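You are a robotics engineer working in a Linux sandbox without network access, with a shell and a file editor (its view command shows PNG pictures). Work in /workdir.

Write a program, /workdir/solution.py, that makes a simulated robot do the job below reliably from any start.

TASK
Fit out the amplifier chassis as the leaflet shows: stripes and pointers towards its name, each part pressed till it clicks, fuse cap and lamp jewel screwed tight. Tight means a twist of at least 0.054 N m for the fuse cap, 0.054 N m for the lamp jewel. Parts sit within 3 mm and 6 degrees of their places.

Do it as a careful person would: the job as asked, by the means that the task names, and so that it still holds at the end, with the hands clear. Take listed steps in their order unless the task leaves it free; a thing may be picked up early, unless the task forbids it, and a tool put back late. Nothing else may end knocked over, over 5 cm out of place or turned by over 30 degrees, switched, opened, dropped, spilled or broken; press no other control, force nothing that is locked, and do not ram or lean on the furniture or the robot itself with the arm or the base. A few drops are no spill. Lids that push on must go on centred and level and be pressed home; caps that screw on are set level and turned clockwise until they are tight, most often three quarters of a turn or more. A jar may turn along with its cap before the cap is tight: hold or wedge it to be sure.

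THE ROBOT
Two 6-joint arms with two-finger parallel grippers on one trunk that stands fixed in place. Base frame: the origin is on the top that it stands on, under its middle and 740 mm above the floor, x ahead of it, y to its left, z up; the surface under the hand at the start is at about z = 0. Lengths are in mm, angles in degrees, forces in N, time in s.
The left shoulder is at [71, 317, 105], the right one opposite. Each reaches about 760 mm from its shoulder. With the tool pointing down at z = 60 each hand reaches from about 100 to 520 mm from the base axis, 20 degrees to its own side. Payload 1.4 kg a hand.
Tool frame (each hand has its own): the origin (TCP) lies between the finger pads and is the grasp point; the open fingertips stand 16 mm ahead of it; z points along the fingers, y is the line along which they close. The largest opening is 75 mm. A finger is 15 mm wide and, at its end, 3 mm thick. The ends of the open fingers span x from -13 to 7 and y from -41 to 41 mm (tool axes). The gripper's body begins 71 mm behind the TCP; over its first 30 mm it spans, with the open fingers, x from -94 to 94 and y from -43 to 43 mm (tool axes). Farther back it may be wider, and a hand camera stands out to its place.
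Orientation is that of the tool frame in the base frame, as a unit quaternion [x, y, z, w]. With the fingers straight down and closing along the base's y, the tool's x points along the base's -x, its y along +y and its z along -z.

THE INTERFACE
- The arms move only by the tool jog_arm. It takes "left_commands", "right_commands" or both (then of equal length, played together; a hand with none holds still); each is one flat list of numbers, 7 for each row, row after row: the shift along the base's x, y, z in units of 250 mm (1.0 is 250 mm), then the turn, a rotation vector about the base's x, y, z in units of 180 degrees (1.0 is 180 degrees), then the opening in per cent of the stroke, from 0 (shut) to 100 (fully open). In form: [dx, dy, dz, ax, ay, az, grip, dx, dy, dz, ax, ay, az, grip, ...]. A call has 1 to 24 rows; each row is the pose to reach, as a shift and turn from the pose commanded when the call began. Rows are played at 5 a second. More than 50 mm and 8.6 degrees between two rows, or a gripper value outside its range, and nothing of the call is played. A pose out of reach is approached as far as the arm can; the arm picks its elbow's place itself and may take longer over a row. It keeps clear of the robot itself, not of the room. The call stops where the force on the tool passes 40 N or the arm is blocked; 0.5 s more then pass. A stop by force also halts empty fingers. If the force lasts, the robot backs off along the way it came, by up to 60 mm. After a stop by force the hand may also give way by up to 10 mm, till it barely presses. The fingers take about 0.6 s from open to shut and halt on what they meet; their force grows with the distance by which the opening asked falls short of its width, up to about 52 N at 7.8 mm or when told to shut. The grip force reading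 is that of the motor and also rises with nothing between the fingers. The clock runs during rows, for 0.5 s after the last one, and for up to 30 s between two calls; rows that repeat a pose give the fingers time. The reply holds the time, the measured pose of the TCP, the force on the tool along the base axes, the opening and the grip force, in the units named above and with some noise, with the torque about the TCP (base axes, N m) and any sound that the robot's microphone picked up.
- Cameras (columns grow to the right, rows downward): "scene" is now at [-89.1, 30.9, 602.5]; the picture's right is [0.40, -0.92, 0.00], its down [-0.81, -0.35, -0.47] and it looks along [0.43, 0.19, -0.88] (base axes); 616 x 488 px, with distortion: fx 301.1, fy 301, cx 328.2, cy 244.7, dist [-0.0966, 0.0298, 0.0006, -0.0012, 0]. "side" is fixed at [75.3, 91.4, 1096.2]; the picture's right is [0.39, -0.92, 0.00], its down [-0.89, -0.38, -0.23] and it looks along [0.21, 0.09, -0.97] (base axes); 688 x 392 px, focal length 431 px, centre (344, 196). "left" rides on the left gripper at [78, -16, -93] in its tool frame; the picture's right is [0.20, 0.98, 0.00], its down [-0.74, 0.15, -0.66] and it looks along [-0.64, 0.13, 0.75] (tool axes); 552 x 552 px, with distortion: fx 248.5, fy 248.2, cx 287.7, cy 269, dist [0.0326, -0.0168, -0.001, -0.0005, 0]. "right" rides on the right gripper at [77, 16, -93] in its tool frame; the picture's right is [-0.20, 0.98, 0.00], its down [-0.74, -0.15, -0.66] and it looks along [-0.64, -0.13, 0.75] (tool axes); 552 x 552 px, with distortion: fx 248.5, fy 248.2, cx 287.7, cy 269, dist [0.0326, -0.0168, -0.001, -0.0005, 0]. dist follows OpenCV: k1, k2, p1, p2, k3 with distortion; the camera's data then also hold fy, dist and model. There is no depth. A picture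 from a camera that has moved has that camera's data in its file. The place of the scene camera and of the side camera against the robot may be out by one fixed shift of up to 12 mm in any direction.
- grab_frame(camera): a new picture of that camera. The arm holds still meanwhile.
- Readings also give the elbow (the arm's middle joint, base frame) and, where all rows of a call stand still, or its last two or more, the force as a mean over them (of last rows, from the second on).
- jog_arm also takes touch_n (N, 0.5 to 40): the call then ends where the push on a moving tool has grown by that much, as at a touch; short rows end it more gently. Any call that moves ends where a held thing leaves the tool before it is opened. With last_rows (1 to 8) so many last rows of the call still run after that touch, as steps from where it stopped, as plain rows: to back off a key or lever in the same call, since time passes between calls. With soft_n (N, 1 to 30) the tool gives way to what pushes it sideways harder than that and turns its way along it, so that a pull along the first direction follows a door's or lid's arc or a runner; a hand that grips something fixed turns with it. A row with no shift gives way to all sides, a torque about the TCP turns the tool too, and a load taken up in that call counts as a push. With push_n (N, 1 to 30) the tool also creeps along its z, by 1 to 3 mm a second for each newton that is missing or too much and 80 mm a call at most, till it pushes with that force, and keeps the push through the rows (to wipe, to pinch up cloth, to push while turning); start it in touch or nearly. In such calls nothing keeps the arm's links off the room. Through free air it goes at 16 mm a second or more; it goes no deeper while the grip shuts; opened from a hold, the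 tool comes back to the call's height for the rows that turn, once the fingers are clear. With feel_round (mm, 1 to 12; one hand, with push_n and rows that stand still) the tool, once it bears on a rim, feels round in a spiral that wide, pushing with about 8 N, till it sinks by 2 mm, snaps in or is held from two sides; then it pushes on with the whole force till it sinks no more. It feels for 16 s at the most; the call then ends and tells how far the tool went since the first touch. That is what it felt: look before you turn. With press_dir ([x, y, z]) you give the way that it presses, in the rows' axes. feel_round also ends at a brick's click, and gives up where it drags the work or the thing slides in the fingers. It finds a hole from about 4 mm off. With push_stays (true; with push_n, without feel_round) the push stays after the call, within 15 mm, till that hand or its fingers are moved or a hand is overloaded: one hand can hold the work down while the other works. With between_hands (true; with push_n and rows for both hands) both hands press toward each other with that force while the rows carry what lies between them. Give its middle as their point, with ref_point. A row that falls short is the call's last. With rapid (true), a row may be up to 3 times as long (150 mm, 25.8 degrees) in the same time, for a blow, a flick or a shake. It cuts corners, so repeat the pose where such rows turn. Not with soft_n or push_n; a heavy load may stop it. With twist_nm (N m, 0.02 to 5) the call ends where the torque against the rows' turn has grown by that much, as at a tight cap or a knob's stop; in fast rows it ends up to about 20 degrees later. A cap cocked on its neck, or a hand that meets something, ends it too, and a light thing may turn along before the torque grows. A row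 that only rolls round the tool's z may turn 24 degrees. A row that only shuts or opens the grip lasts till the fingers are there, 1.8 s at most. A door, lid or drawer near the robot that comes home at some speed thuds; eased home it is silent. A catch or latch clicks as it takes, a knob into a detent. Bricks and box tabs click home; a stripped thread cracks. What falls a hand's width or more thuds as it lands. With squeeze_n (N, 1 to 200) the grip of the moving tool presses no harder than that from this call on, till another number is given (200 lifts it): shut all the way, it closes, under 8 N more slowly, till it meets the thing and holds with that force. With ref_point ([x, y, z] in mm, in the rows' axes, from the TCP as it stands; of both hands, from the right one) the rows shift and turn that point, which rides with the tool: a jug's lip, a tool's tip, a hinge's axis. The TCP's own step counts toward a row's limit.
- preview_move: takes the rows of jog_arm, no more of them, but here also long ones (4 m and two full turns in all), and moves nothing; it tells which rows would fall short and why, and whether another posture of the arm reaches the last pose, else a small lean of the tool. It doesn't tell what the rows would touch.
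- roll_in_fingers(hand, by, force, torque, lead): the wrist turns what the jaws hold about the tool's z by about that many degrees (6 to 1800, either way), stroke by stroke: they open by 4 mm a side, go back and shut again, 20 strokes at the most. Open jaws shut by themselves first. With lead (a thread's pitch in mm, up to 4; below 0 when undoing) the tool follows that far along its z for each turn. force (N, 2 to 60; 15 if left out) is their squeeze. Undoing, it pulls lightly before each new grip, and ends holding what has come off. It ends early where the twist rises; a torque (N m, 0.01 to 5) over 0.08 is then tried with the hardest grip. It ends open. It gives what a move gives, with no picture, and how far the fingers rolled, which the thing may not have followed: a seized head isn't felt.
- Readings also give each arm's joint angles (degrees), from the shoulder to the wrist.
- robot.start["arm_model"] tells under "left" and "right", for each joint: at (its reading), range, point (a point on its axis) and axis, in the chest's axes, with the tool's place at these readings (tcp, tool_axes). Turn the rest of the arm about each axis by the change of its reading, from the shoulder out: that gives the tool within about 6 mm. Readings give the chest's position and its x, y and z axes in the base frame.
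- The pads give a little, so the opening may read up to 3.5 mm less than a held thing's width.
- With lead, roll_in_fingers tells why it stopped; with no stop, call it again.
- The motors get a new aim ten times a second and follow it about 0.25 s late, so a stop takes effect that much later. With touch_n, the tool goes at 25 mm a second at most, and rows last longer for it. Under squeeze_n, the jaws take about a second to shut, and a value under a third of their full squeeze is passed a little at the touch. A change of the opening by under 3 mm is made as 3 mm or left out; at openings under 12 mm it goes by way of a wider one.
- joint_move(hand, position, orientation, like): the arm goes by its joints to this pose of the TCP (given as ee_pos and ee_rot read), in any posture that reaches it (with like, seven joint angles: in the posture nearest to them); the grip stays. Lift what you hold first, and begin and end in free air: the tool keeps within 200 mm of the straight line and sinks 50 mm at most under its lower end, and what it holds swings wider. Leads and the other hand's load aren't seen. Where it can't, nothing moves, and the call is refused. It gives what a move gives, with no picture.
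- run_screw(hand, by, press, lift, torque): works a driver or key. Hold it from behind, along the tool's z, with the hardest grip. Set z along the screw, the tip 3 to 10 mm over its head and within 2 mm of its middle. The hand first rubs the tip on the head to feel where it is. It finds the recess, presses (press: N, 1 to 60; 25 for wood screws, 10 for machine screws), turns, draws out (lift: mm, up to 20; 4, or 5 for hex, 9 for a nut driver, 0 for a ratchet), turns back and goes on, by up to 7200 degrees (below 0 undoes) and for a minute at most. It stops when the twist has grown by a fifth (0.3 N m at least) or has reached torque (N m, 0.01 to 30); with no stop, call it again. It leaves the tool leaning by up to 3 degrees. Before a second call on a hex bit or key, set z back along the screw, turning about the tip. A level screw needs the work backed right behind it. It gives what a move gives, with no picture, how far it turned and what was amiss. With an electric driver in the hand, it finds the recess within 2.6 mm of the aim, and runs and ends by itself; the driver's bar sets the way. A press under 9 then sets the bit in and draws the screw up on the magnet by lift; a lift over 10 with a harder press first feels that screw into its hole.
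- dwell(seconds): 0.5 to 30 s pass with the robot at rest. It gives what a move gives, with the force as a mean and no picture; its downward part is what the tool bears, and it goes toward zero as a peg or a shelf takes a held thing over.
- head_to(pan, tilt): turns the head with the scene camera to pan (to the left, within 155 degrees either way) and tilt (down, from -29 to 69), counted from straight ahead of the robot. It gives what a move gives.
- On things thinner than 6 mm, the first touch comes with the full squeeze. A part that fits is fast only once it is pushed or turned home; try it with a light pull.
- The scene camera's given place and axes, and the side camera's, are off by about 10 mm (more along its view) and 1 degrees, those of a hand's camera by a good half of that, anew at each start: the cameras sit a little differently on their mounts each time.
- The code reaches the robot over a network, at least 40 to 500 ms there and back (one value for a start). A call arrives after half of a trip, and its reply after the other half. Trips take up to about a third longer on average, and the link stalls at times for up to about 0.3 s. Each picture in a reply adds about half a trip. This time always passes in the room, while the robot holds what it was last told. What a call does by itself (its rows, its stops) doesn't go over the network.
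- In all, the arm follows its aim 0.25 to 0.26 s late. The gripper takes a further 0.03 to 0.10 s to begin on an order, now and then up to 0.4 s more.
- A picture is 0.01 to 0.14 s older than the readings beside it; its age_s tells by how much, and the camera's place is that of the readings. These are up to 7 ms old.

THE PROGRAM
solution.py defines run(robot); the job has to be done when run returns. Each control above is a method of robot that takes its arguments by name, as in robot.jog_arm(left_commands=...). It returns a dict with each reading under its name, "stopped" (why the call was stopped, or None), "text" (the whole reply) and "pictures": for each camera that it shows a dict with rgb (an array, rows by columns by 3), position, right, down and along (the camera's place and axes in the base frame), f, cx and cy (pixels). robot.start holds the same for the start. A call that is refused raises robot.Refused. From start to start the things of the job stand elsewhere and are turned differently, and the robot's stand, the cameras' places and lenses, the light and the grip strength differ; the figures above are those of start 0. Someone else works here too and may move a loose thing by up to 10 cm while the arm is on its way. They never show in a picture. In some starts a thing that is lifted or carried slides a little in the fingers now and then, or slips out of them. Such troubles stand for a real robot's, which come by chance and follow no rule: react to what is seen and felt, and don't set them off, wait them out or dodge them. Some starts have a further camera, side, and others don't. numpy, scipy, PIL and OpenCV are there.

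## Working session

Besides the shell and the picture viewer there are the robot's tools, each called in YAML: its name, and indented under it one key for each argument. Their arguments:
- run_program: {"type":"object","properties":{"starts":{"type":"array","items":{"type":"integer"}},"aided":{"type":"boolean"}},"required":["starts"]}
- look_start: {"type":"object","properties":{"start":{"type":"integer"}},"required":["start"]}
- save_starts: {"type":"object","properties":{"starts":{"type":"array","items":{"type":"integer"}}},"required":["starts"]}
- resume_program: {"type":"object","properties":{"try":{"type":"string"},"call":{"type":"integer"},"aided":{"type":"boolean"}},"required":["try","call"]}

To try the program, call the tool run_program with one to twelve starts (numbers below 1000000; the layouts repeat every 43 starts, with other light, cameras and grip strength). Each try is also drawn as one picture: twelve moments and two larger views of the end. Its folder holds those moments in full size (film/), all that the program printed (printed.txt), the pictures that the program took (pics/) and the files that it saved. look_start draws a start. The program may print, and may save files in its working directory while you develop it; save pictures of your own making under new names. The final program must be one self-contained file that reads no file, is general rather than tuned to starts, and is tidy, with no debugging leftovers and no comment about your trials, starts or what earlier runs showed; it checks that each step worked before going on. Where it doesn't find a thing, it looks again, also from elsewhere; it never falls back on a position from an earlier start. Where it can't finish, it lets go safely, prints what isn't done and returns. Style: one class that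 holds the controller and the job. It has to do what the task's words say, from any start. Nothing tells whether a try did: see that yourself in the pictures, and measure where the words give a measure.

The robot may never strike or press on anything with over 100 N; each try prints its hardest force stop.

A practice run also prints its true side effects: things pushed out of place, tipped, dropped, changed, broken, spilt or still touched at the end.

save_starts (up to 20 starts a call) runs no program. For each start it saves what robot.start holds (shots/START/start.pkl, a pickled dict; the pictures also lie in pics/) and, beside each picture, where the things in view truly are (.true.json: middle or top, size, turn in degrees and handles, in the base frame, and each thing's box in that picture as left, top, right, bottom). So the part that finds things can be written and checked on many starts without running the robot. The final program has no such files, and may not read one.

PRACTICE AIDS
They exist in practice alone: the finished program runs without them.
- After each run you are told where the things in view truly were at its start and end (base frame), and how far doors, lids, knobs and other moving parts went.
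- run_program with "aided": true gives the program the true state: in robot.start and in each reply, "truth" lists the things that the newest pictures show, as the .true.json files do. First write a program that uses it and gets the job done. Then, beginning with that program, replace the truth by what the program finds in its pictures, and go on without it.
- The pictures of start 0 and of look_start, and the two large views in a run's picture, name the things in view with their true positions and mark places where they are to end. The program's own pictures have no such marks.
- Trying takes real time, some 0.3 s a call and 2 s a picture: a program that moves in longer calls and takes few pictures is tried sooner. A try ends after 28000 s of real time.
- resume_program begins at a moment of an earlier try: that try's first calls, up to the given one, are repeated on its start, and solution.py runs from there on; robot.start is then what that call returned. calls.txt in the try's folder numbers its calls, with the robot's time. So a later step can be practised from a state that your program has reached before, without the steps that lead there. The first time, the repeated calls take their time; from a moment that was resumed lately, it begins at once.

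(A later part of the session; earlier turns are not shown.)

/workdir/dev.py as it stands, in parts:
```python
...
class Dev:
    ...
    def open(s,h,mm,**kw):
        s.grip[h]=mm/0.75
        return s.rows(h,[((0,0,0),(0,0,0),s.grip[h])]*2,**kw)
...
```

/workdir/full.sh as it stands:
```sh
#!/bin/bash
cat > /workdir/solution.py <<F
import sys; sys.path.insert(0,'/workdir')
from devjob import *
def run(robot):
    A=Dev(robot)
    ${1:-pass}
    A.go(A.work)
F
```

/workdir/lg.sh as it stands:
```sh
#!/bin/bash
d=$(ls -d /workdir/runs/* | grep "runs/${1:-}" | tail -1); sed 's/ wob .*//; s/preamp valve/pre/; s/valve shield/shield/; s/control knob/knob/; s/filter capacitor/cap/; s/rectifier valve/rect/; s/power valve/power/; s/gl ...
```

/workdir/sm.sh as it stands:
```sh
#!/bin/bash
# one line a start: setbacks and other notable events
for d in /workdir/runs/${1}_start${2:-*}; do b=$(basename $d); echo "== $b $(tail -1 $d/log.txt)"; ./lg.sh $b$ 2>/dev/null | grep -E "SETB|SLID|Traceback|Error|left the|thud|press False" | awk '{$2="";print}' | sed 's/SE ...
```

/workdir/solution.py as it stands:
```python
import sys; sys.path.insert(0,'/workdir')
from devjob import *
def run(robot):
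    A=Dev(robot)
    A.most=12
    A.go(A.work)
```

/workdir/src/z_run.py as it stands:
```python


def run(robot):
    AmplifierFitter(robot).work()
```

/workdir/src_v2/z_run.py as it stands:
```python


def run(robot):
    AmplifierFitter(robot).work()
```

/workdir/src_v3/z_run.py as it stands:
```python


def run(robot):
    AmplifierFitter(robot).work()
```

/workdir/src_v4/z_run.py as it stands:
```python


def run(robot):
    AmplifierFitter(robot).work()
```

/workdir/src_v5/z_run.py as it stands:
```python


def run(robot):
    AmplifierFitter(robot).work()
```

run_program:
  starts: [18,15,11,10,16,42]
  aided: true

```text
start 18: the program ran to its end; ended at 2075 s after 871 calls; force stops 0; side effects: none; picture: runs/038_start18/film.png
truly, at the start (base frame, mm): filter capacitor middle [340.0, 590.0, 44.0], turned -87.0 degrees; filter capacitor middle [340.0, 430.0, 44.0], turned -80.0 degrees; rectifier valve middle [413.0, 743.0, 19.0], turned 27.0 degrees; power valve middle [417.0, 510.0, 51.0], turned -97.0 degrees; power valve middle [417.0, 430.0, 51.0], turned -95.0 degrees; preamp valve middle [263.0, 590.0, 38.0], turned -81.0 degrees; preamp valve middle [263.0, 510.0, 38.0], turned -102.0 degrees; preamp valve middle [263.0, 430.0, 38.0], turned -82.0 degrees; valve shield middle [417.0, -30.0, 37.0], turned -83.0 degrees; valve shield middle [417.0, -110.0, 37.0], turned -91.0 degrees; valve shield middle [417.0, -190.0, 37.0], turned -95.0 degrees; control knob middle [340.0, -30.0, 15.0], turned -95.0 degrees; control knob middle [340.0, -110.0, 15.0], turned -96.0 degrees; control knob middle [340.0, -190.0, 15.0], turned -91.0 degrees; fuse cap middle [263.0, -110.0, 18.0], turned -90.0 degrees; lamp jewel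 middle [263.0, -190.0, 15.0], turned -90.0 degrees
truly, at the end (base frame, mm): filter capacitor middle [412.0, 231.0, 87.0], turned -90.0 degrees; filter capacitor middle [412.0, 169.0, 87.0], turned -90.0 degrees; rectifier valve middle [340.0, 308.0, 99.0], turned -90.0 degrees; power valve middle [340.0, 240.0, 94.0], turned -89.0 degrees; power valve middle [339.0, 172.0, 94.0], turned -93.0 degrees; preamp valve middle [270.0, 218.0, 81.0], turned -92.0 degrees; preamp valve middle [270.0, 322.0, 81.0], turned -89.0 degrees; preamp valve middle [270.0, 270.0, 81.0], turned -90.0 degrees; valve shield middle [270.0, 322.0, 80.0], turned 7.0 degrees; valve shield middle [270.0, 270.0, 80.0], turned 20.0 degrees; valve shield middle [270.0, 218.0, 80.0], turned -35.0 degrees; control knob middle [270.0, 168.0, 60.0], turned -91.0 degrees; control knob middle [270.0, 122.0, 60.0], turned -89.0 degrees; control knob middle [270.0, 76.0, 60.0], turned -91.0 degrees; fuse cap middle [336.0, 117.0, 75.0], turned -59.0 degrees; lamp jewel middle [324.0, 72.0, 61.0], turned -50.0 degrees
a control knob is not where it was
the chassis is fitted out
done 17

start 15: the program ran to its end; ended at 2218 s after 937 calls; force stops 0; side effects: none; picture: runs/038_start15/film.png
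truly, at the start (base frame, mm): filter capacitor middle [340.0, 390.0, 44.0], turned -87.0 degrees; filter capacitor middle [340.0, 230.0, 44.0], turned -80.0 degrees; rectifier valve middle [339.0, 569.0, 19.0], turned 130.0 degrees; power valve middle [417.0, 310.0, 51.0], turned -97.0 degrees; power valve middle [417.0, 230.0, 51.0], turned -95.0 degrees; preamp valve middle [263.0, 390.0, 38.0], turned -81.0 degrees; preamp valve middle [263.0, 310.0, 38.0], turned -102.0 degrees; preamp valve middle [263.0, 230.0, 38.0], turned -82.0 degrees; valve shield middle [417.0, -230.0, 37.0], turned -83.0 degrees; valve shield middle [417.0, -310.0, 37.0], turned -91.0 degrees; valve shield middle [417.0, -390.0, 37.0], turned -95.0 degrees; control knob middle [340.0, -230.0, 15.0], turned -95.0 degrees; control knob middle [340.0, -310.0, 15.0], turned -96.0 degrees; control knob middle [340.0, -390.0, 15.0], turned -91.0 degrees; fuse cap middle [263.0, -310.0, 18.0], turned -90.0 degrees; lamp jewel middle [263.0, -390.0, 15.0], turned -90.0 degrees
truly, at the end (base frame, mm): glass fuse middle [336.0, -82.0, 66.0], turned -91.0 degrees; filter capacitor middle [411.0, -31.0, 87.0], turned -90.0 degrees; filter capacitor middle [412.0, 31.0, 87.0], turned -89.0 degrees; rectifier valve middle [340.0, 108.0, 99.0], turned -89.0 degrees; power valve middle [340.0, 40.0, 94.0], turned -90.0 degrees; power valve middle [340.0, -28.0, 94.0], turned -90.0 degrees; preamp valve middle [270.0, 18.0, 81.0], turned -90.0 degrees; preamp valve middle [270.0, 122.0, 81.0], turned -88.0 degrees; preamp valve middle [270.0, 70.0, 81.0], turned -90.0 degrees; valve shield middle [270.0, 122.0, 80.0], turned 119.0 degrees; valve shield middle [270.0, 70.0, 80.0], turned -10.0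 degrees; valve shield middle [270.0, 18.0, 80.0], turned -24.0 degrees; control knob middle [270.0, -32.0, 60.0], turned -90.0 degrees; control knob middle [270.0, -78.0, 60.0], turned -89.0 degrees; control knob middle [270.0, -124.0, 60.0], turned -90.0 degrees; fuse cap middle [336.0, -83.0, 75.0], turned -89.0 degrees
the chassis is fitted out
done 17

start 11: the program ran to its end; ended at 2608 s after 995 calls; force stops 0; side effects: none; picture: runs/038_start11/film.png
truly, at the start (base frame, mm): filter capacitor middle [338.0, 678.0, 21.0], turned 90.0 degrees; filter capacitor middle [340.0, 480.0, 44.0], turned -80.0 degrees; rectifier valve middle [448.0, 573.0, 24.0], turned -159.0 degrees; power valve middle [416.0, 559.0, 51.0], turned -96.0 degrees; power valve middle [417.0, 480.0, 51.0], turned -95.0 degrees; preamp valve middle [263.0, 640.0, 38.0], turned -81.0 degrees; preamp valve middle [263.0, 560.0, 38.0], turned -102.0 degrees; preamp valve middle [263.0, 480.0, 38.0], turned -82.0 degrees; valve shield middle [417.0, 20.0, 37.0], turned -83.0 degrees; valve shield middle [417.0, -60.0, 37.0], turned -91.0 degrees; valve shield middle [417.0, -140.0, 37.0], turned -95.0 degrees; control knob middle [340.0, 20.0, 15.0], turned -95.0 degrees; control knob middle [340.0, -60.0, 15.0], turned -96.0 degrees; control knob middle [340.0, -140.0, 15.0], turned -91.0 degrees; fuse cap middle [263.0, -60.0, 18.0], turned -90.0 degrees; lamp jewel middle [263.0, -140.0, 15.0], turned -90.0 degrees
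truly, at the end (base frame, mm): filter capacitor middle [412.0, 281.0, 87.0], turned -90.0 degrees; filter capacitor middle [412.0, 219.0, 87.0], turned -90.0 degrees; rectifier valve middle [340.0, 358.0, 99.0], turned -89.0 degrees; power valve middle [339.0, 290.0, 94.0], turned -89.0 degrees; power valve middle [340.0, 222.0, 94.0], turned -91.0 degrees; preamp valve middle [270.0, 372.0, 81.0], turned -88.0 degrees; preamp valve middle [270.0, 320.0, 81.0], turned -91.0 degrees; preamp valve middle [270.0, 268.0, 81.0], turned -91.0 degrees; valve shield middle [270.0, 372.0, 80.0], turned -10.0 degrees; valve shield middle [270.0, 320.0, 80.0], turned -100.0 degrees; valve shield middle [270.0, 268.0, 80.0], turned -14.0 degrees; control knob middle [270.0, 218.0, 60.0], turned -91.0 degrees; control knob middle [270.0, 172.0, 60.0], turned -87.0 degrees; control knob middle [270.0, 126.0, 60.0], turned -91.0 degrees; fuse cap middle [336.0, 167.0, 75.0], turned -60.0 degrees; lamp jewel middle [324.0, 122.0, 61.0], turned 91.0 degrees
the left arm fell short: out of reach, approached as far as the arm can: row 3 (row 3: joint 6 at its end (1 is at the shoulder); short by 3.0 mm
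the chassis is fitted out
done 17

start 10: the program ran to its end; ended at 2270 s after 995 calls; force stops 0; side effects: none; picture: runs/038_start10/film.png
truly, at the start (base frame, mm): filter capacitor middle [340.0, 690.0, 44.0], turned -87.0 degrees; filter capacitor middle [340.0, 530.0, 44.0], turned -80.0 degrees; rectifier valve middle [400.0, 728.0, 25.0], turned -87.0 degrees; power valve middle [421.0, 669.0, 33.0], turned 132.0 degrees; power valve middle [417.0, 530.0, 51.0], turned -95.0 degrees; preamp valve middle [263.0, 690.0, 38.0], turned -81.0 degrees; preamp valve middle [263.0, 610.0, 38.0], turned -102.0 degrees; preamp valve middle [263.0, 530.0, 38.0], turned -82.0 degrees; valve shield middle [417.0, 70.0, 37.0], turned -83.0 degrees; valve shield middle [417.0, -10.0, 37.0], turned -91.0 degrees; valve shield middle [417.0, -90.0, 37.0], turned -95.0 degrees; control knob middle [340.0, 70.0, 15.0], turned -95.0 degrees; control knob middle [340.0, -10.0, 15.0], turned -96.0 degrees; control knob middle [340.0, -90.0, 15.0], turned -91.0 degrees; fuse cap middle [263.0, -10.0, 18.0], turned -90.0 degrees; lamp jewel middle [263.0, -90.0, 15.0], turned -90.0 degrees
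truly, at the end (base frame, mm): filter capacitor middle [412.0, 331.0, 87.0], turned -90.0 degrees; filter capacitor middle [412.0, 269.0, 87.0], turned -90.0 degrees; rectifier valve middle [339.0, 408.0, 99.0], turned -90.0 degrees; power valve middle [340.0, 340.0, 94.0], turned -91.0 degrees; power valve middle [339.0, 272.0, 94.0], turned -89.0 degrees; preamp valve middle [270.0, 422.0, 81.0], turned -89.0 degrees; preamp valve middle [270.0, 370.0, 81.0], turned -90.0 degrees; preamp valve middle [270.0, 318.0, 81.0], turned -89.0 degrees; valve shield middle [270.0, 422.0, 80.0], turned -23.0 degrees; valve shield middle [270.0, 370.0, 80.0], turned -30.0 degrees; valve shield middle [270.0, 318.0, 80.0], turned 97.0 degrees; control knob middle [270.0, 268.0, 60.0], turned -91.0 degrees; control knob middle [270.0, 222.0, 60.0], turned -90.0 degrees; control knob middle [270.0, 176.0, 60.0], turned -88.0 degrees; fuse cap middle [336.0, 217.0, 75.0], turned -60.0 degrees; lamp jewel middle [324.0, 172.0, 61.0], turned -59.0 degrees
the left arm was stopped: stopped in row 5 (left hand): the held thing left the tool; the commanded pose is now the measured one
a glass fuse is not where it was
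the chassis is fitted out
done 17

start 16: the program ran to its end; ended at 2396 s after 935 calls; force stops 0; side effects: none; picture: runs/038_start16/film.png
truly, at the start (base frame, mm): filter capacitor middle [290.0, 590.0, 44.0], turned -87.0 degrees; filter capacitor middle [290.0, 430.0, 44.0], turned -80.0 degrees; rectifier valve middle [386.0, 620.0, 24.0], turned 118.0 degrees; power valve middle [292.0, 686.0, 16.0], turned 95.0 degrees; power valve middle [367.0, 430.0, 51.0], turned -95.0 degrees; preamp valve middle [213.0, 590.0, 38.0], turned -81.0 degrees; preamp valve middle [213.0, 510.0, 38.0], turned -102.0 degrees; preamp valve middle [213.0, 430.0, 38.0], turned -82.0 degrees; valve shield middle [367.0, -30.0, 37.0], turned -83.0 degrees; valve shield middle [367.0, -110.0, 37.0], turned -91.0 degrees; valve shield middle [367.0, -190.0, 37.0], turned -95.0 degrees; control knob middle [290.0, -30.0, 15.0], turned -95.0 degrees; control knob middle [290.0, -110.0, 15.0], turned -96.0 degrees; control knob middle [290.0, -190.0, 15.0], turned -91.0 degrees; fuse cap middle [213.0, -110.0, 18.0], turned -90.0 degrees; lamp jewel middle [213.0, -190.0, 15.0], turned -90.0 degrees
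truly, at the end (base frame, mm): filter capacitor middle [363.0, 231.0, 87.0], turned -90.0 degrees; filter capacitor middle [363.0, 169.0, 87.0], turned -90.0 degrees; rectifier valve middle [291.0, 308.0, 99.0], turned -91.0 degrees; power valve middle [291.0, 240.0, 94.0], turned -89.0 degrees; power valve middle [290.0, 172.0, 94.0], turned -90.0 degrees; preamp valve middle [220.0, 218.0, 81.0], turned -91.0 degrees; preamp valve middle [220.0, 270.0, 81.0], turned -90.0 degrees; preamp valve middle [220.0, 322.0, 81.0], turned -92.0 degrees; valve shield middle [220.0, 322.0, 80.0], turned -3.0 degrees; valve shield middle [220.0, 270.0, 80.0], turned -90.0 degrees; valve shield middle [220.0, 218.0, 80.0], turned -34.0 degrees; control knob middle [220.0, 168.0, 60.0], turned -90.0 degrees; control knob middle [220.0, 122.0, 60.0], turned -89.0 degrees; control knob middle [220.0, 76.0, 60.0], turned -92.0 degrees; fuse cap middle [286.0, 117.0, 75.0], turned -50.0 degrees; lamp jewel middle [274.0, 72.0, 61.0], turned -62.0 degrees
the chassis is fitted out
done 17

start 42: the program ran to its end; ended at 2842 s after 1075 calls; force stops 0; side effects: none; picture: runs/038_start42/film.png
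truly, at the start (base frame, mm): filter capacitor middle [439.0, 561.0, 24.0], turned 50.0 degrees; filter capacitor middle [340.0, 330.0, 44.0], turned -80.0 degrees; rectifier valve middle [385.0, 577.0, 21.0], turned 18.0 degrees; power valve middle [425.0, 442.0, 21.0], turned -98.0 degrees; power valve middle [417.0, 330.0, 51.0], turned -95.0 degrees; preamp valve middle [263.0, 490.0, 38.0], turned -81.0 degrees; preamp valve middle [263.0, 410.0, 38.0], turned -102.0 degrees; preamp valve middle [263.0, 330.0, 38.0], turned -82.0 degrees; valve shield middle [417.0, -130.0, 37.0], turned -83.0 degrees; valve shield middle [417.0, -210.0, 37.0], turned -91.0 degrees; valve shield middle [417.0, -290.0, 37.0], turned -95.0 degrees; control knob middle [340.0, -130.0, 15.0], turned -95.0 degrees; control knob middle [340.0, -210.0, 15.0], turned -96.0 degrees; control knob middle [340.0, -290.0, 15.0], turned -91.0 degrees; fuse cap middle [263.0, -210.0, 18.0], turned -90.0 degrees; lamp jewel middle [263.0, -290.0, 15.0], turned -90.0 degrees
truly, at the end (base frame, mm): filter capacitor middle [412.0, 131.0, 87.0], turned -89.0 degrees; filter capacitor middle [412.0, 69.0, 87.0], turned -90.0 degrees; rectifier valve middle [340.0, 208.0, 99.0], turned -90.0 degrees; power valve middle [340.0, 140.0, 94.0], turned -90.0 degrees; power valve middle [340.0, 72.0, 94.0], turned -90.0 degrees; preamp valve middle [270.0, 118.0, 81.0], turned -90.0 degrees; preamp valve middle [270.0, 222.0, 81.0], turned -91.0 degrees; preamp valve middle [270.0, 170.0, 81.0], turned -89.0 degrees; valve shield middle [270.0, 222.0, 80.0], turned -51.0 degrees; valve shield middle [270.0, 170.0, 80.0], turned -81.0 degrees; valve shield middle [270.0, 118.0, 80.0], turned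 -75.0 degrees; control knob middle [270.0, 68.0, 60.0], turned -90.0 degrees; control knob middle [270.0, 22.0, 60.0], turned -90.0 degrees; control knob middle [270.0, -24.0, 60.0], turned -89.0 degrees; fuse cap middle [336.0, 17.0, 75.0], turned -90.0 degrees; lamp jewel middle [324.0, -28.0, 61.0], turned -50.0 degrees
the left hand is caught on something
a control knob is not where it was
the chassis is fitted out
done 17
```

```bash
cd /workdir && ./sm.sh 038; W=170 ./lg.sh '038_start10$' | grep -n -B12 -A22 "left the tool" | cut -d- -f2- | cut -c1-170 | head -60
```

```text
== 038_start10  995  2270s done 17 cpu 130
207  ! stopped in row 5 (left hand): the held thing left the tool; the;207  the left arm was stopped: stopped in row 5 (left hand): the held ;588  a fuse is not where it was;

== 038_start11  995  2608s done 17 cpu 114
438  shield SLID [0 0.3 -3.9 -0.1 0.1 0];943  the left arm fell short: out of reach, approached as far as the a;

== 038_start15  937  2218s done 17 cpu 97

== 038_start16  935  2396s done 17 cpu 111
234  rect SLID [-0.9 0.7 1.1 0.3 -0.2 0];

== 038_start18  871  2075s done 17 cpu 95
130  power SLID [0.3 0.6 -2.2 0.2 -0.1 3.2];743  knob SLID [0.2 0.4 -2.7 -0.1 -0.1 0.6];762  a knob is not where it was;

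== 038_start42 1075  2842s done 17 cpu 145
235  the left hand is caught on something;253  power SLID [0.9 -0.5 -4.1 0 -0.3 0];977  a knob is not where it was;

 182 440s held power at [-41.4 359.6 -4.1] yaw 133.4 tilt 91 head -62 | err [-0.5 0.9 0.1] T 122 tilt 91 foot -26 sup 0.40 0.34 apart 1.1 marks 0
 185 446s held power at [-41.2 359.7 -24.5] yaw 125.4 tilt 91.1 head -62 | err [-0.2 1.1 0.6] T 123 tilt 91 foot -47 sup 0.37 0.30 apart 1.1 marks 0
 187 452s lower [2 0 0.2] F [-1 -0.6 0.9]
 192 457s m True 0.45 0.30 power at [-38.2 361.2 -26.7] yaw 123.8 tilt 91.5 head -62 | err [0.2 1.3 1.2] T 130 tilt 92 foot -49 marks 0
 192 457s === seat 3 power cpu 57
 192 457s plan power [-38.2 361.2 -26.7] left cost 23.2 tilt 70 az 0 h 73 yaw 0 via [-0.1 230 -43] 0.5s
 192 457s PICK left power at [-38.2 361.2 -26.7] yaw 123.8 tilt 91.5 head -62 | err [0.2 1.3 1.2] T 130 tilt 92 foot -49
 197 471s m True 0.54 0.48 power at [-38.9 362.1 -29.3] yaw 142.1 tilt 90.4 head -62 | err [-0.3 2.3 -0.6] T 130 tilt 92 foot -49 marks 0
 200 476s m True 0.39 0.42 power at [-40.4 364.7 -26.5] yaw 127.1 tilt 91 head -62 | err [-1.8 4.9 1.7] T 130 tilt 92 foot -49 marks 0
 203 482s m True 0.41 0.41 power at [-40.1 364.2 -26.2] yaw 124.4 tilt 91.5 head -62 | err [-1.5 4.3 1.7] T 130 tilt 92 foot -49 marks 0
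 206 487s opening 28.2
 206 487s PUT [-0.1 230 -43] yaw -0
108: 207 490s ! stopped in row 5 (left hand): the held thing left the tool; the commanded pose is now the md one
109: 207 490s SETBACK the left arm was stopped: stopped in row 5 (left hand): the held thing left the tool; the commanded pose is now the md one
 207 490s === seat 3 power cpu 59
 207 490s LOCATE power [-6.7 386.7 78.6]
 216 506s match power at [-11.4 347.7 -31.5] yaw -57 tilt 87.4 head -55 | err [-1.3 2.7 -0.4] T 125 tilt 92 foot -51
 224 522s match power at [-9.5 350.2 -28.4] yaw 121.5 tilt 91.5 head -58 | err [-1.6 3.7 -0.6] T 125 tilt 92 foot -51
 224 522s plan power [-9.5 350.2 -28.4] left cost 25.2 tilt 70 az 0 h 73 yaw 350 via [-0.4 230.1 -43] 0.5s
 224 522s PICK left power at [-9.5 350.2 -28.4] yaw 121.5 tilt 91.5 head -58 | err [-1.6 3.7 -0.6] T 125 tilt 92 foot -51
 229 541s settle [-1.4 0.4 -1.1] [-0.7 -0.6 1.1] [1.1 -0.2 0.4] q [-27.6 31.4 83.8 62.3 112.4 -86.4]
 230 541s m True 0.43 0.41 power at [-11.8 349.5 -26.7] yaw 124.6 tilt 91 head -56 | err [-2.3 4 1.5] T 125 tilt 92 foot -51 marks 0
 234 550s m True 0.53 0.39 power at [-11.5 349.4 -25.8] yaw 124.6 tilt 91.6 head -56 | err [-1.8 4 2] T 125 tilt 92 foot -51 marks 0
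 237 556s opening 28.4
 237 556s PUT [-0.2 230.1 -43] yaw 350
 241 571s settle [-0.3 -0.3 -2] [-1.2 -0.9 -1.9] [0.2 0.6 -0.2] q [-64.9 -3.7 128.3 15.8 25.4 -53.6]
 242 571s held power at [0.3 230.8 -7.9] yaw -10 | err [0.4 -0.2 -2.9] T 157 tilt 0 foot -6 sup 0.52 0.46 apart 1.3 marks 0
 242 571s holder 0.00 left
 244 579s lower [4 2.3 9.5] F [-0.6 -1.8 2.6]
 245 581s felt -1.8
 249 590s held power at [0.1 230.2 -29.1] yaw -10.2 tilt 0.2 | err [-0.7 0.2 -2.1] T 157 tilt 1 foot -27 sup 0.36 0.30 apart 5.1 marks 0
 249 590s holder 0.00 left
 251 597s lower [1.3 1.2 -0.6] F [0 0.1 1]
 256 603s m True 0.25 0.41 power at [3.1 231.9 -42.9] yaw -10.1 | err [3.1 1.1 0.1] T 157 tilt 0 foot -43 marks 0
 256 603s === seat 3 power cpu 70
 260 610s m True 0.73 0.44 power at [-0.2 230.4 -43] yaw 82.9 | err [-0.1 -0.5 0] T 157 tilt 0 foot -43 marks 5
```

```bash
cd /workdir && cat build.py; cat src/a_head.py; W=170 ./lg.sh '038_start42$' | awk '$1>=215 && $1<=262' | cut -c1-170
```

```text
import glob,sys
src=''.join(open(f).read() for f in sorted(glob.glob('/workdir/src/[a-y]_*.py')))
open('/workdir/core.py','w').write(src)
if len(sys.argv)>1 and sys.argv[1]=='final': open('/workdir/solution.py','w').write(src+open('/workdir/src/z_run.py').read())
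"""Fits out the valve amplifier chassis as the leaflet shows."""
import re
from itertools import product
from types import SimpleNamespace

import cv2
import numpy as np
from PIL import Image, ImageDraw, ImageFont
from scipy.linalg import block_diag
from scipy.optimize import least_squares
from scipy.spatial.transform import Rotation

HANDS = {"left": -1, "right": 1}

Setback = RuntimeError
 216 584s settle [-0.1 0.8 -1.3] [-1.4 0.6 -0.1] [0.7 -0.5 -0.6] q [39.2 18.7 79.2 70.6 93.7 20.9]
 217 584s held power at [0.4 -28.3 17.2] yaw 0.1 | err [0.4 -0.2 0.2] T 0 tilt 0 foot 17 sup 0.87 0.82 apart 1.5 marks 6
 219 591s lower [0.8 -0.6 9.6] F [0.1 0.2 4.3]
 219 591s gap [0.8 -0.6 9.6] F [0.1 0.2 4.3]
 220 594s gap [0.1 -0.6 5] F [-0.1 0.3 7.2]
 221 596s gap [0.2 -0.3 3.3] F [-0.2 0.4 13.5]
 222 598s gap [-0.4 0.3 1.3] F [-0.2 0.1 17.8]
 223 601s ! heard: snap
 223 601s gap [-2 1.1 -4] F [-0.8 0.3 22.5]
 223 601s gap [-2 1.1 -4] F [-0.8 0.3 22.5]
 224 604s press True [0.1 -0.4 -0.3]
 226 608s === seat 3 power cpu 68
 226 608s plan power [40.6 359.3 -29.3] left cost 47.8 tilt 90 az 0 h 24 yaw 0 via [9.7 254.1 -28.5] 2.0s
 226 608s PICK left power at [40.6 359.3 -29.3] yaw 161.4 tilt 90.4 head -20 | err [-3.1 1.8 -0.6] T -8 tilt 92 foot -49
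 230 620s m True 0.58 0.39 power at [42.2 357.5 -26.7] yaw -33.8 tilt 89.9 head -20 | err [-1.4 0.7 2.3] T -8 tilt 92 foot -49 marks 0
 235 637s settle [1.1 0.7 6.2] [1.1 0.8 5.8] [0.9 1 5.3] [1 0.8 5.9] q [-19.1 31 85.4 61.1 91.8 -36.6]
 235 637s SETBACK the left hand is caught on something
 235 637s === seat 3 power cpu 70
 236 639s plan power [42.2 357.5 -26.7] left cost 48.6 tilt 100 az -10 h 69 yaw 10 via [-40.4 456.8 -33.5] 1.9s
 236 639s PICK left power at [42.2 357.5 -26.7] yaw -33.8 tilt 89.9 head -20 | err [-1.4 0.7 2.3] T -8 tilt 92 foot -49
 240 650s m True 0.51 0.35 power at [42.4 357.5 -26.7] yaw 160.9 tilt 91.9 head -19 | err [-1.1 0.8 0.8] T -8 tilt 92 foot -49 marks 0
 243 657s m True 0.55 0.39 power at [42.2 357.5 -26.4] yaw 161.3 tilt 91.1 head -19 | err [-1.3 0.8 1.8] T -8 tilt 92 foot -49 marks 0
 246 663s m True 0.57 0.37 power at [42 357.6 -26.2] yaw 161.3 tilt 91.2 head -19 | err [-1.5 1.1 1.8] T -8 tilt 92 foot -49 marks 0
 249 671s opening 28.1
 249 671s PUT [-40.4 456.8 -33.5] yaw 10
 253 682s held power at [-35.5 454.3 -11.6] yaw -116.4 tilt 90.7 head 150 | err [4.5 -2.4 2.9] T 154 tilt 92 foot -37 sup 0.31 0.32 apart 14.1 SLID [0.9 -0.5 -4.1 0 -0.3 
 256 690s held power at [-39.5 455.8 -30.4] yaw -114.9 tilt 91 head 150 | err [4.5 -3 2.9] T 155 tilt 92 foot -56 sup 0.36 0.35 apart 10.2 marks 0
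 258 696s lower [-0.2 -0.3 3] F [-0.3 -0.1 4.9]
```

```bash
cd /workdir && cat > build.py <<'F'
import glob,sys
src=''.join(open(f).read() for f in sorted(glob.glob('/workdir/src/[a-y]_*.py')))
open('/workdir/core.py','w').write(src)
if len(sys.argv)>1 and sys.argv[1]=='final':
    src=''.join(l for l in src.splitlines(True) if 'self.dbg' not in l)
    open('/workdir/solution.py','w').write(src+open('/workdir/src/z_run.py').read())
F
python3 build.py final && grep -n "dbg\|open(\|truth\|ImageFont" solution.py; wc solution.py; sed -n '/^def mark_picture/,/^def edge/p' solution.py
```

```text
8:from PIL import Image, ImageDraw, ImageFont
343:        ImageDraw.Draw(sheet).text((20, 10), name, 255, ImageFont.load_default(90), stroke_width=4)
  2200  14398 121195 solution.py
def mark_picture(name, width, height):
    """What a name or a socket of the chassis looks like from above, and the mask of what counts."""
    fine = MARK_PITCH / 8
    grid = level_grid(0, height / 2 + 1.5, width / 2 + 1, MARK_PITCH)
    rows, columns = grid.shape[:2]
    canvas = np.zeros((rows * 8, columns * 8), np.float32)
    mask = np.ones((rows, columns), np.float32)
    if name in PIN_RINGS:
        radius, hole, angles = PIN_RINGS[name]
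        for angle in np.radians(angles):
            spot = np.array(canvas.shape[::-1]) / 2 - 0.5 - radius / fine * np.array([np.sin(angle), np.cos(angle)])
            cv2.circle(canvas, np.round(spot * 16).astype(int), round(hole / fine * 16), -1, -1, shift=4)
        mask *= np.abs(np.linalg.norm(grid, axis=-1) - radius - 0.5) < 2.8
    else:
        sheet = Image.new("L", (700, 140))
        ImageDraw.Draw(sheet).text((20, 10), name, 255, ImageFont.load_default(90), stroke_width=4)
        size = (2 * round(width / fine / 2), 2 * round(height / fine / 2))
        top, left = (canvas.shape[0] - size[1]) // 2, (canvas.shape[1] - size[0]) // 2
        canvas[top:top + size[1], left:left + size[0]] = np.array(sheet.crop(sheet.getbbox()).resize(size)) / 255
    return cv2.GaussianBlur(cv2.resize(canvas, (columns, rows), interpolation=cv2.INTER_AREA), (0, 0), 1.0), mask


def edge_candidates(view, pixels, normals, signs, reach):
```

run_program:
  starts: [87,88]

```text
start 87: the program ran to its end; ended at 2297 s after 882 calls; force stops 0; side effects: none; picture: runs/039_start87/film.png
truly, at the start (base frame, mm): filter capacitor middle [340.0, 640.0, 44.0], turned -87.0 degrees; filter capacitor middle [340.0, 480.0, 44.0], turned -80.0 degrees; rectifier valve middle [397.0, 674.0, 23.0], turned -112.0 degrees; power valve middle [417.0, 560.0, 51.0], turned -97.0 degrees; power valve middle [417.0, 480.0, 51.0], turned -95.0 degrees; preamp valve middle [263.0, 640.0, 38.0], turned -81.0 degrees; preamp valve middle [263.0, 560.0, 38.0], turned -102.0 degrees; preamp valve middle [263.0, 480.0, 38.0], turned -82.0 degrees; valve shield middle [417.0, 20.0, 37.0], turned -83.0 degrees; valve shield middle [417.0, -60.0, 37.0], turned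 -91.0 degrees; valve shield middle [417.0, -140.0, 37.0], turned -95.0 degrees; control knob middle [340.0, 20.0, 15.0], turned -95.0 degrees; control knob middle [340.0, -60.0, 15.0], turned -96.0 degrees; control knob middle [340.0, -140.0, 15.0], turned -91.0 degrees; fuse cap middle [263.0, -60.0, 18.0], turned -90.0 degrees; lamp jewel middle [263.0, -140.0, 15.0], turned -90.0 degrees
truly, at the end (base frame, mm): filter capacitor middle [412.0, 281.0, 87.0], turned -90.0 degrees; filter capacitor middle [412.0, 219.0, 87.0], turned -90.0 degrees; rectifier valve middle [340.0, 358.0, 99.0], turned -90.0 degrees; power valve middle [340.0, 290.0, 94.0], turned -90.0 degrees; power valve middle [340.0, 222.0, 94.0], turned -89.0 degrees; preamp valve middle [270.0, 372.0, 81.0], turned -88.0 degrees; preamp valve middle [270.0, 320.0, 81.0], turned -89.0 degrees; preamp valve middle [270.0, 268.0, 81.0], turned -92.0 degrees; valve shield middle [270.0, 372.0, 80.0], turned -2.0 degrees; valve shield middle [270.0, 320.0, 80.0], turned -100.0 degrees; valve shield middle [270.0, 268.0, 80.0], turned -36.0 degrees; control knob middle [270.0, 218.0, 60.0], turned -89.0 degrees; control knob middle [270.0, 172.0, 60.0], turned -89.0 degrees; control knob middle [270.0, 126.0, 60.0], turned -92.0 degrees; fuse cap middle [336.0, 167.0, 75.0], turned -70.0 degrees; lamp jewel middle [324.0, 122.0, 61.0], turned 80.0 degrees
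the chassis is fitted out

start 88: the program ran to its end; ended at 2424 s after 942 calls; force stops 0; side effects: none; picture: runs/039_start88/film.png
truly, at the start (base frame, mm): filter capacitor middle [340.0, 640.0, 44.0], turned -87.0 degrees; filter capacitor middle [340.0, 480.0, 44.0], turned -80.0 degrees; rectifier valve middle [401.0, 671.0, 23.0], turned -73.0 degrees; power valve middle [417.0, 560.0, 51.0], turned -97.0 degrees; power valve middle [417.0, 480.0, 51.0], turned -95.0 degrees; preamp valve middle [263.0, 640.0, 38.0], turned -81.0 degrees; preamp valve middle [263.0, 560.0, 38.0], turned -102.0 degrees; preamp valve middle [263.0, 480.0, 38.0], turned -82.0 degrees; valve shield middle [417.0, 20.0, 37.0], turned -83.0 degrees; valve shield middle [417.0, -60.0, 37.0], turned -91.0 degrees; valve shield middle [417.0, -140.0, 37.0], turned -95.0 degrees; control knob middle [340.0, 20.0, 15.0], turned -95.0 degrees; control knob middle [340.0, -60.0, 15.0], turned -96.0 degrees; control knob middle [340.0, -140.0, 15.0], turned -91.0 degrees; fuse cap middle [263.0, -60.0, 18.0], turned -90.0 degrees; lamp jewel middle [263.0, -140.0, 15.0], turned -90.0 degrees
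truly, at the end (base frame, mm): filter capacitor middle [413.0, 281.0, 87.0], turned -90.0 degrees; filter capacitor middle [413.0, 219.0, 87.0], turned -90.0 degrees; rectifier valve middle [341.0, 358.0, 99.0], turned -90.0 degrees; power valve middle [340.0, 290.0, 94.0], turned -90.0 degrees; power valve middle [340.0, 222.0, 94.0], turned -90.0 degrees; preamp valve middle [270.0, 372.0, 81.0], turned -90.0 degrees; preamp valve middle [270.0, 268.0, 81.0], turned -92.0 degrees; valve shield middle [270.0, 372.0, 80.0], turned -53.0 degrees; valve shield middle [270.0, 320.0, 80.0], turned -92.0 degrees; valve shield middle [270.0, 268.0, 80.0], turned -105.0 degrees; control knob middle [179.0, -30.0, 10.0], turned 50.0 degrees; control knob middle [180.0, -100.0, 10.0], turned 128.0 degrees; control knob middle [340.0, -140.0, 15.0], turned -91.0 degrees; fuse cap middle [263.0, -60.0, 18.0], turned -90.0 degrees; lamp jewel middle [263.0, -140.0, 15.0], turned -90.0 degrees; valve tray middle [340.0, 560.0, 10.0], turned -90.0 degrees
a glass fuse is not where it was
no hand can bring a glass fuse to its place
no hand can bring a glass fuse to its place
no hand can bring a glass fuse to its place
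no hand can bring a glass fuse to its place
no hand can bring a glass fuse to its place
no hand can bring a glass fuse to its place
no hand can bring a glass fuse to its place
no hand can bring a glass fuse to its place
no hand can bring a glass fuse to its place
no hand can bring a glass fuse to its place
no hand can bring a glass fuse to its place
no hand can bring a glass fuse to its place
no hand can bring a glass fuse to its place
no hand can bring a glass fuse to its place
no hand can bring a glass fuse to its place
no hand can bring a glass fuse to its place
no hand can bring a glass fuse to its place
no hand can bring a glass fuse to its place
no hand can bring a glass fuse to its place
not fitted: glass fuse, lamp jewel, fuse cap, control knob, control knob, control knob
```

View /workdir/runs/039_start88/film.png

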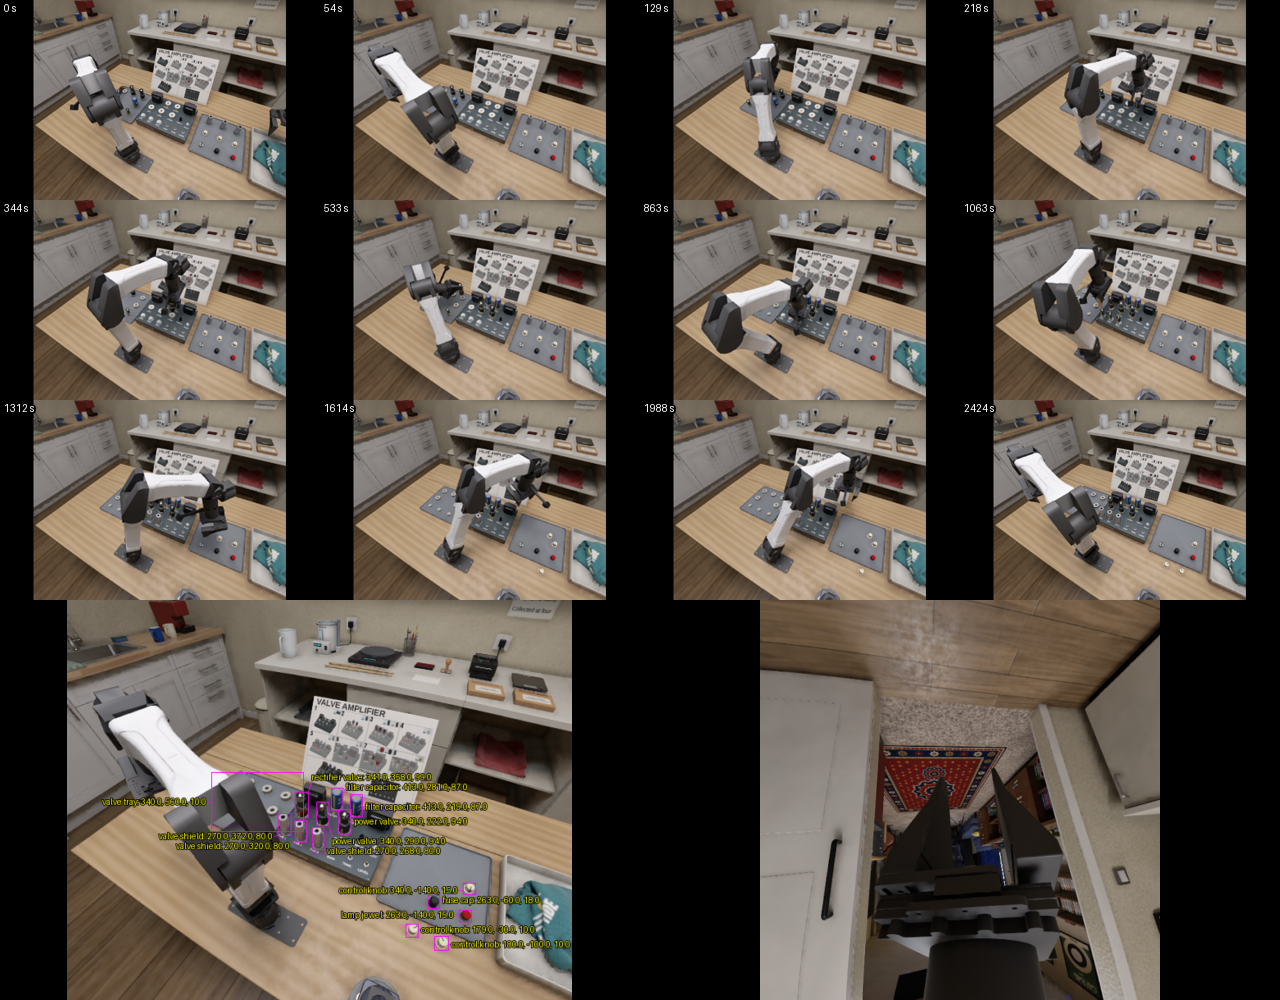

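```bash
cd /workdir && ls runs/039_start88 runs/039_start88/film; ls runs/039_start88/pics | tail -30 | tr '\n' ' '; grep -c . runs/039_start88/calls.txt; grep grab runs/039_start88/calls.txt | awk '{printf "%s ",$1}'; ./full.sh "A.most=6"
```

```text
runs/039_start88:
calls.txt
film
film.png
pics
printed.txt
solution.py

runs/039_start88/film:
00_0s.png
01_54s.png
02_129s.png
03_218s.png
04_344s.png
05_533s.png
06_863s.png
07_1063s.png
08_1312s.png
09_1614s.png
10_1988s.png
11_2424s.png
926_left.json 926_left.png 930_left.json 930_left.png 934_left.json 934_left.png 939_left.json 939_left.png 945_right.json 945_right.png 950_right.json 950_right.png 957_right.json 957_right.png 961_right.json 961_right.png 966_right.json 966_right.png 973_right.json 973_right.png 976_right.json 976_right.png 983_right.json 983_right.png 987_right.json 987_right.png 990_right.json 990_right.png 996_right.json 996_right.png 942
1 2 4 9 13 16 19 22 26 29 32 36 40 43 47 51 55 60 63 70 73 85 89 97 100 112 116 120 125 132 136 149 152 159 162 175 180 184 188 197 203 210 214 218 222 228 231 234 241 244 251 257 260 266 270 276 282 294 298 302 307 310 316 319 333 336 344 347 360 363 370 373 387 390 394 400 403 417 422 430 433 449 453 460 463 479 484 488 492 496 502 506 509 516 519 526 530 535 542 545 552 557 561 565 570 574 578 582 586 590 594 598 602 606 610 614 618 622 626 630 635 640 644 648 652 657 661 665 669 673 677 681 685 690 694 698 703 708 712 716 720 724 729 733 738 742 747 751 755 759 763 767 771 775 780 784 788 792 797 801 806 810 814 818 822 826 831 835 839 843 847 851 856 860 864 868 873 879 884 891 895 900 906 909 916 920 923 929 933 940 
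```

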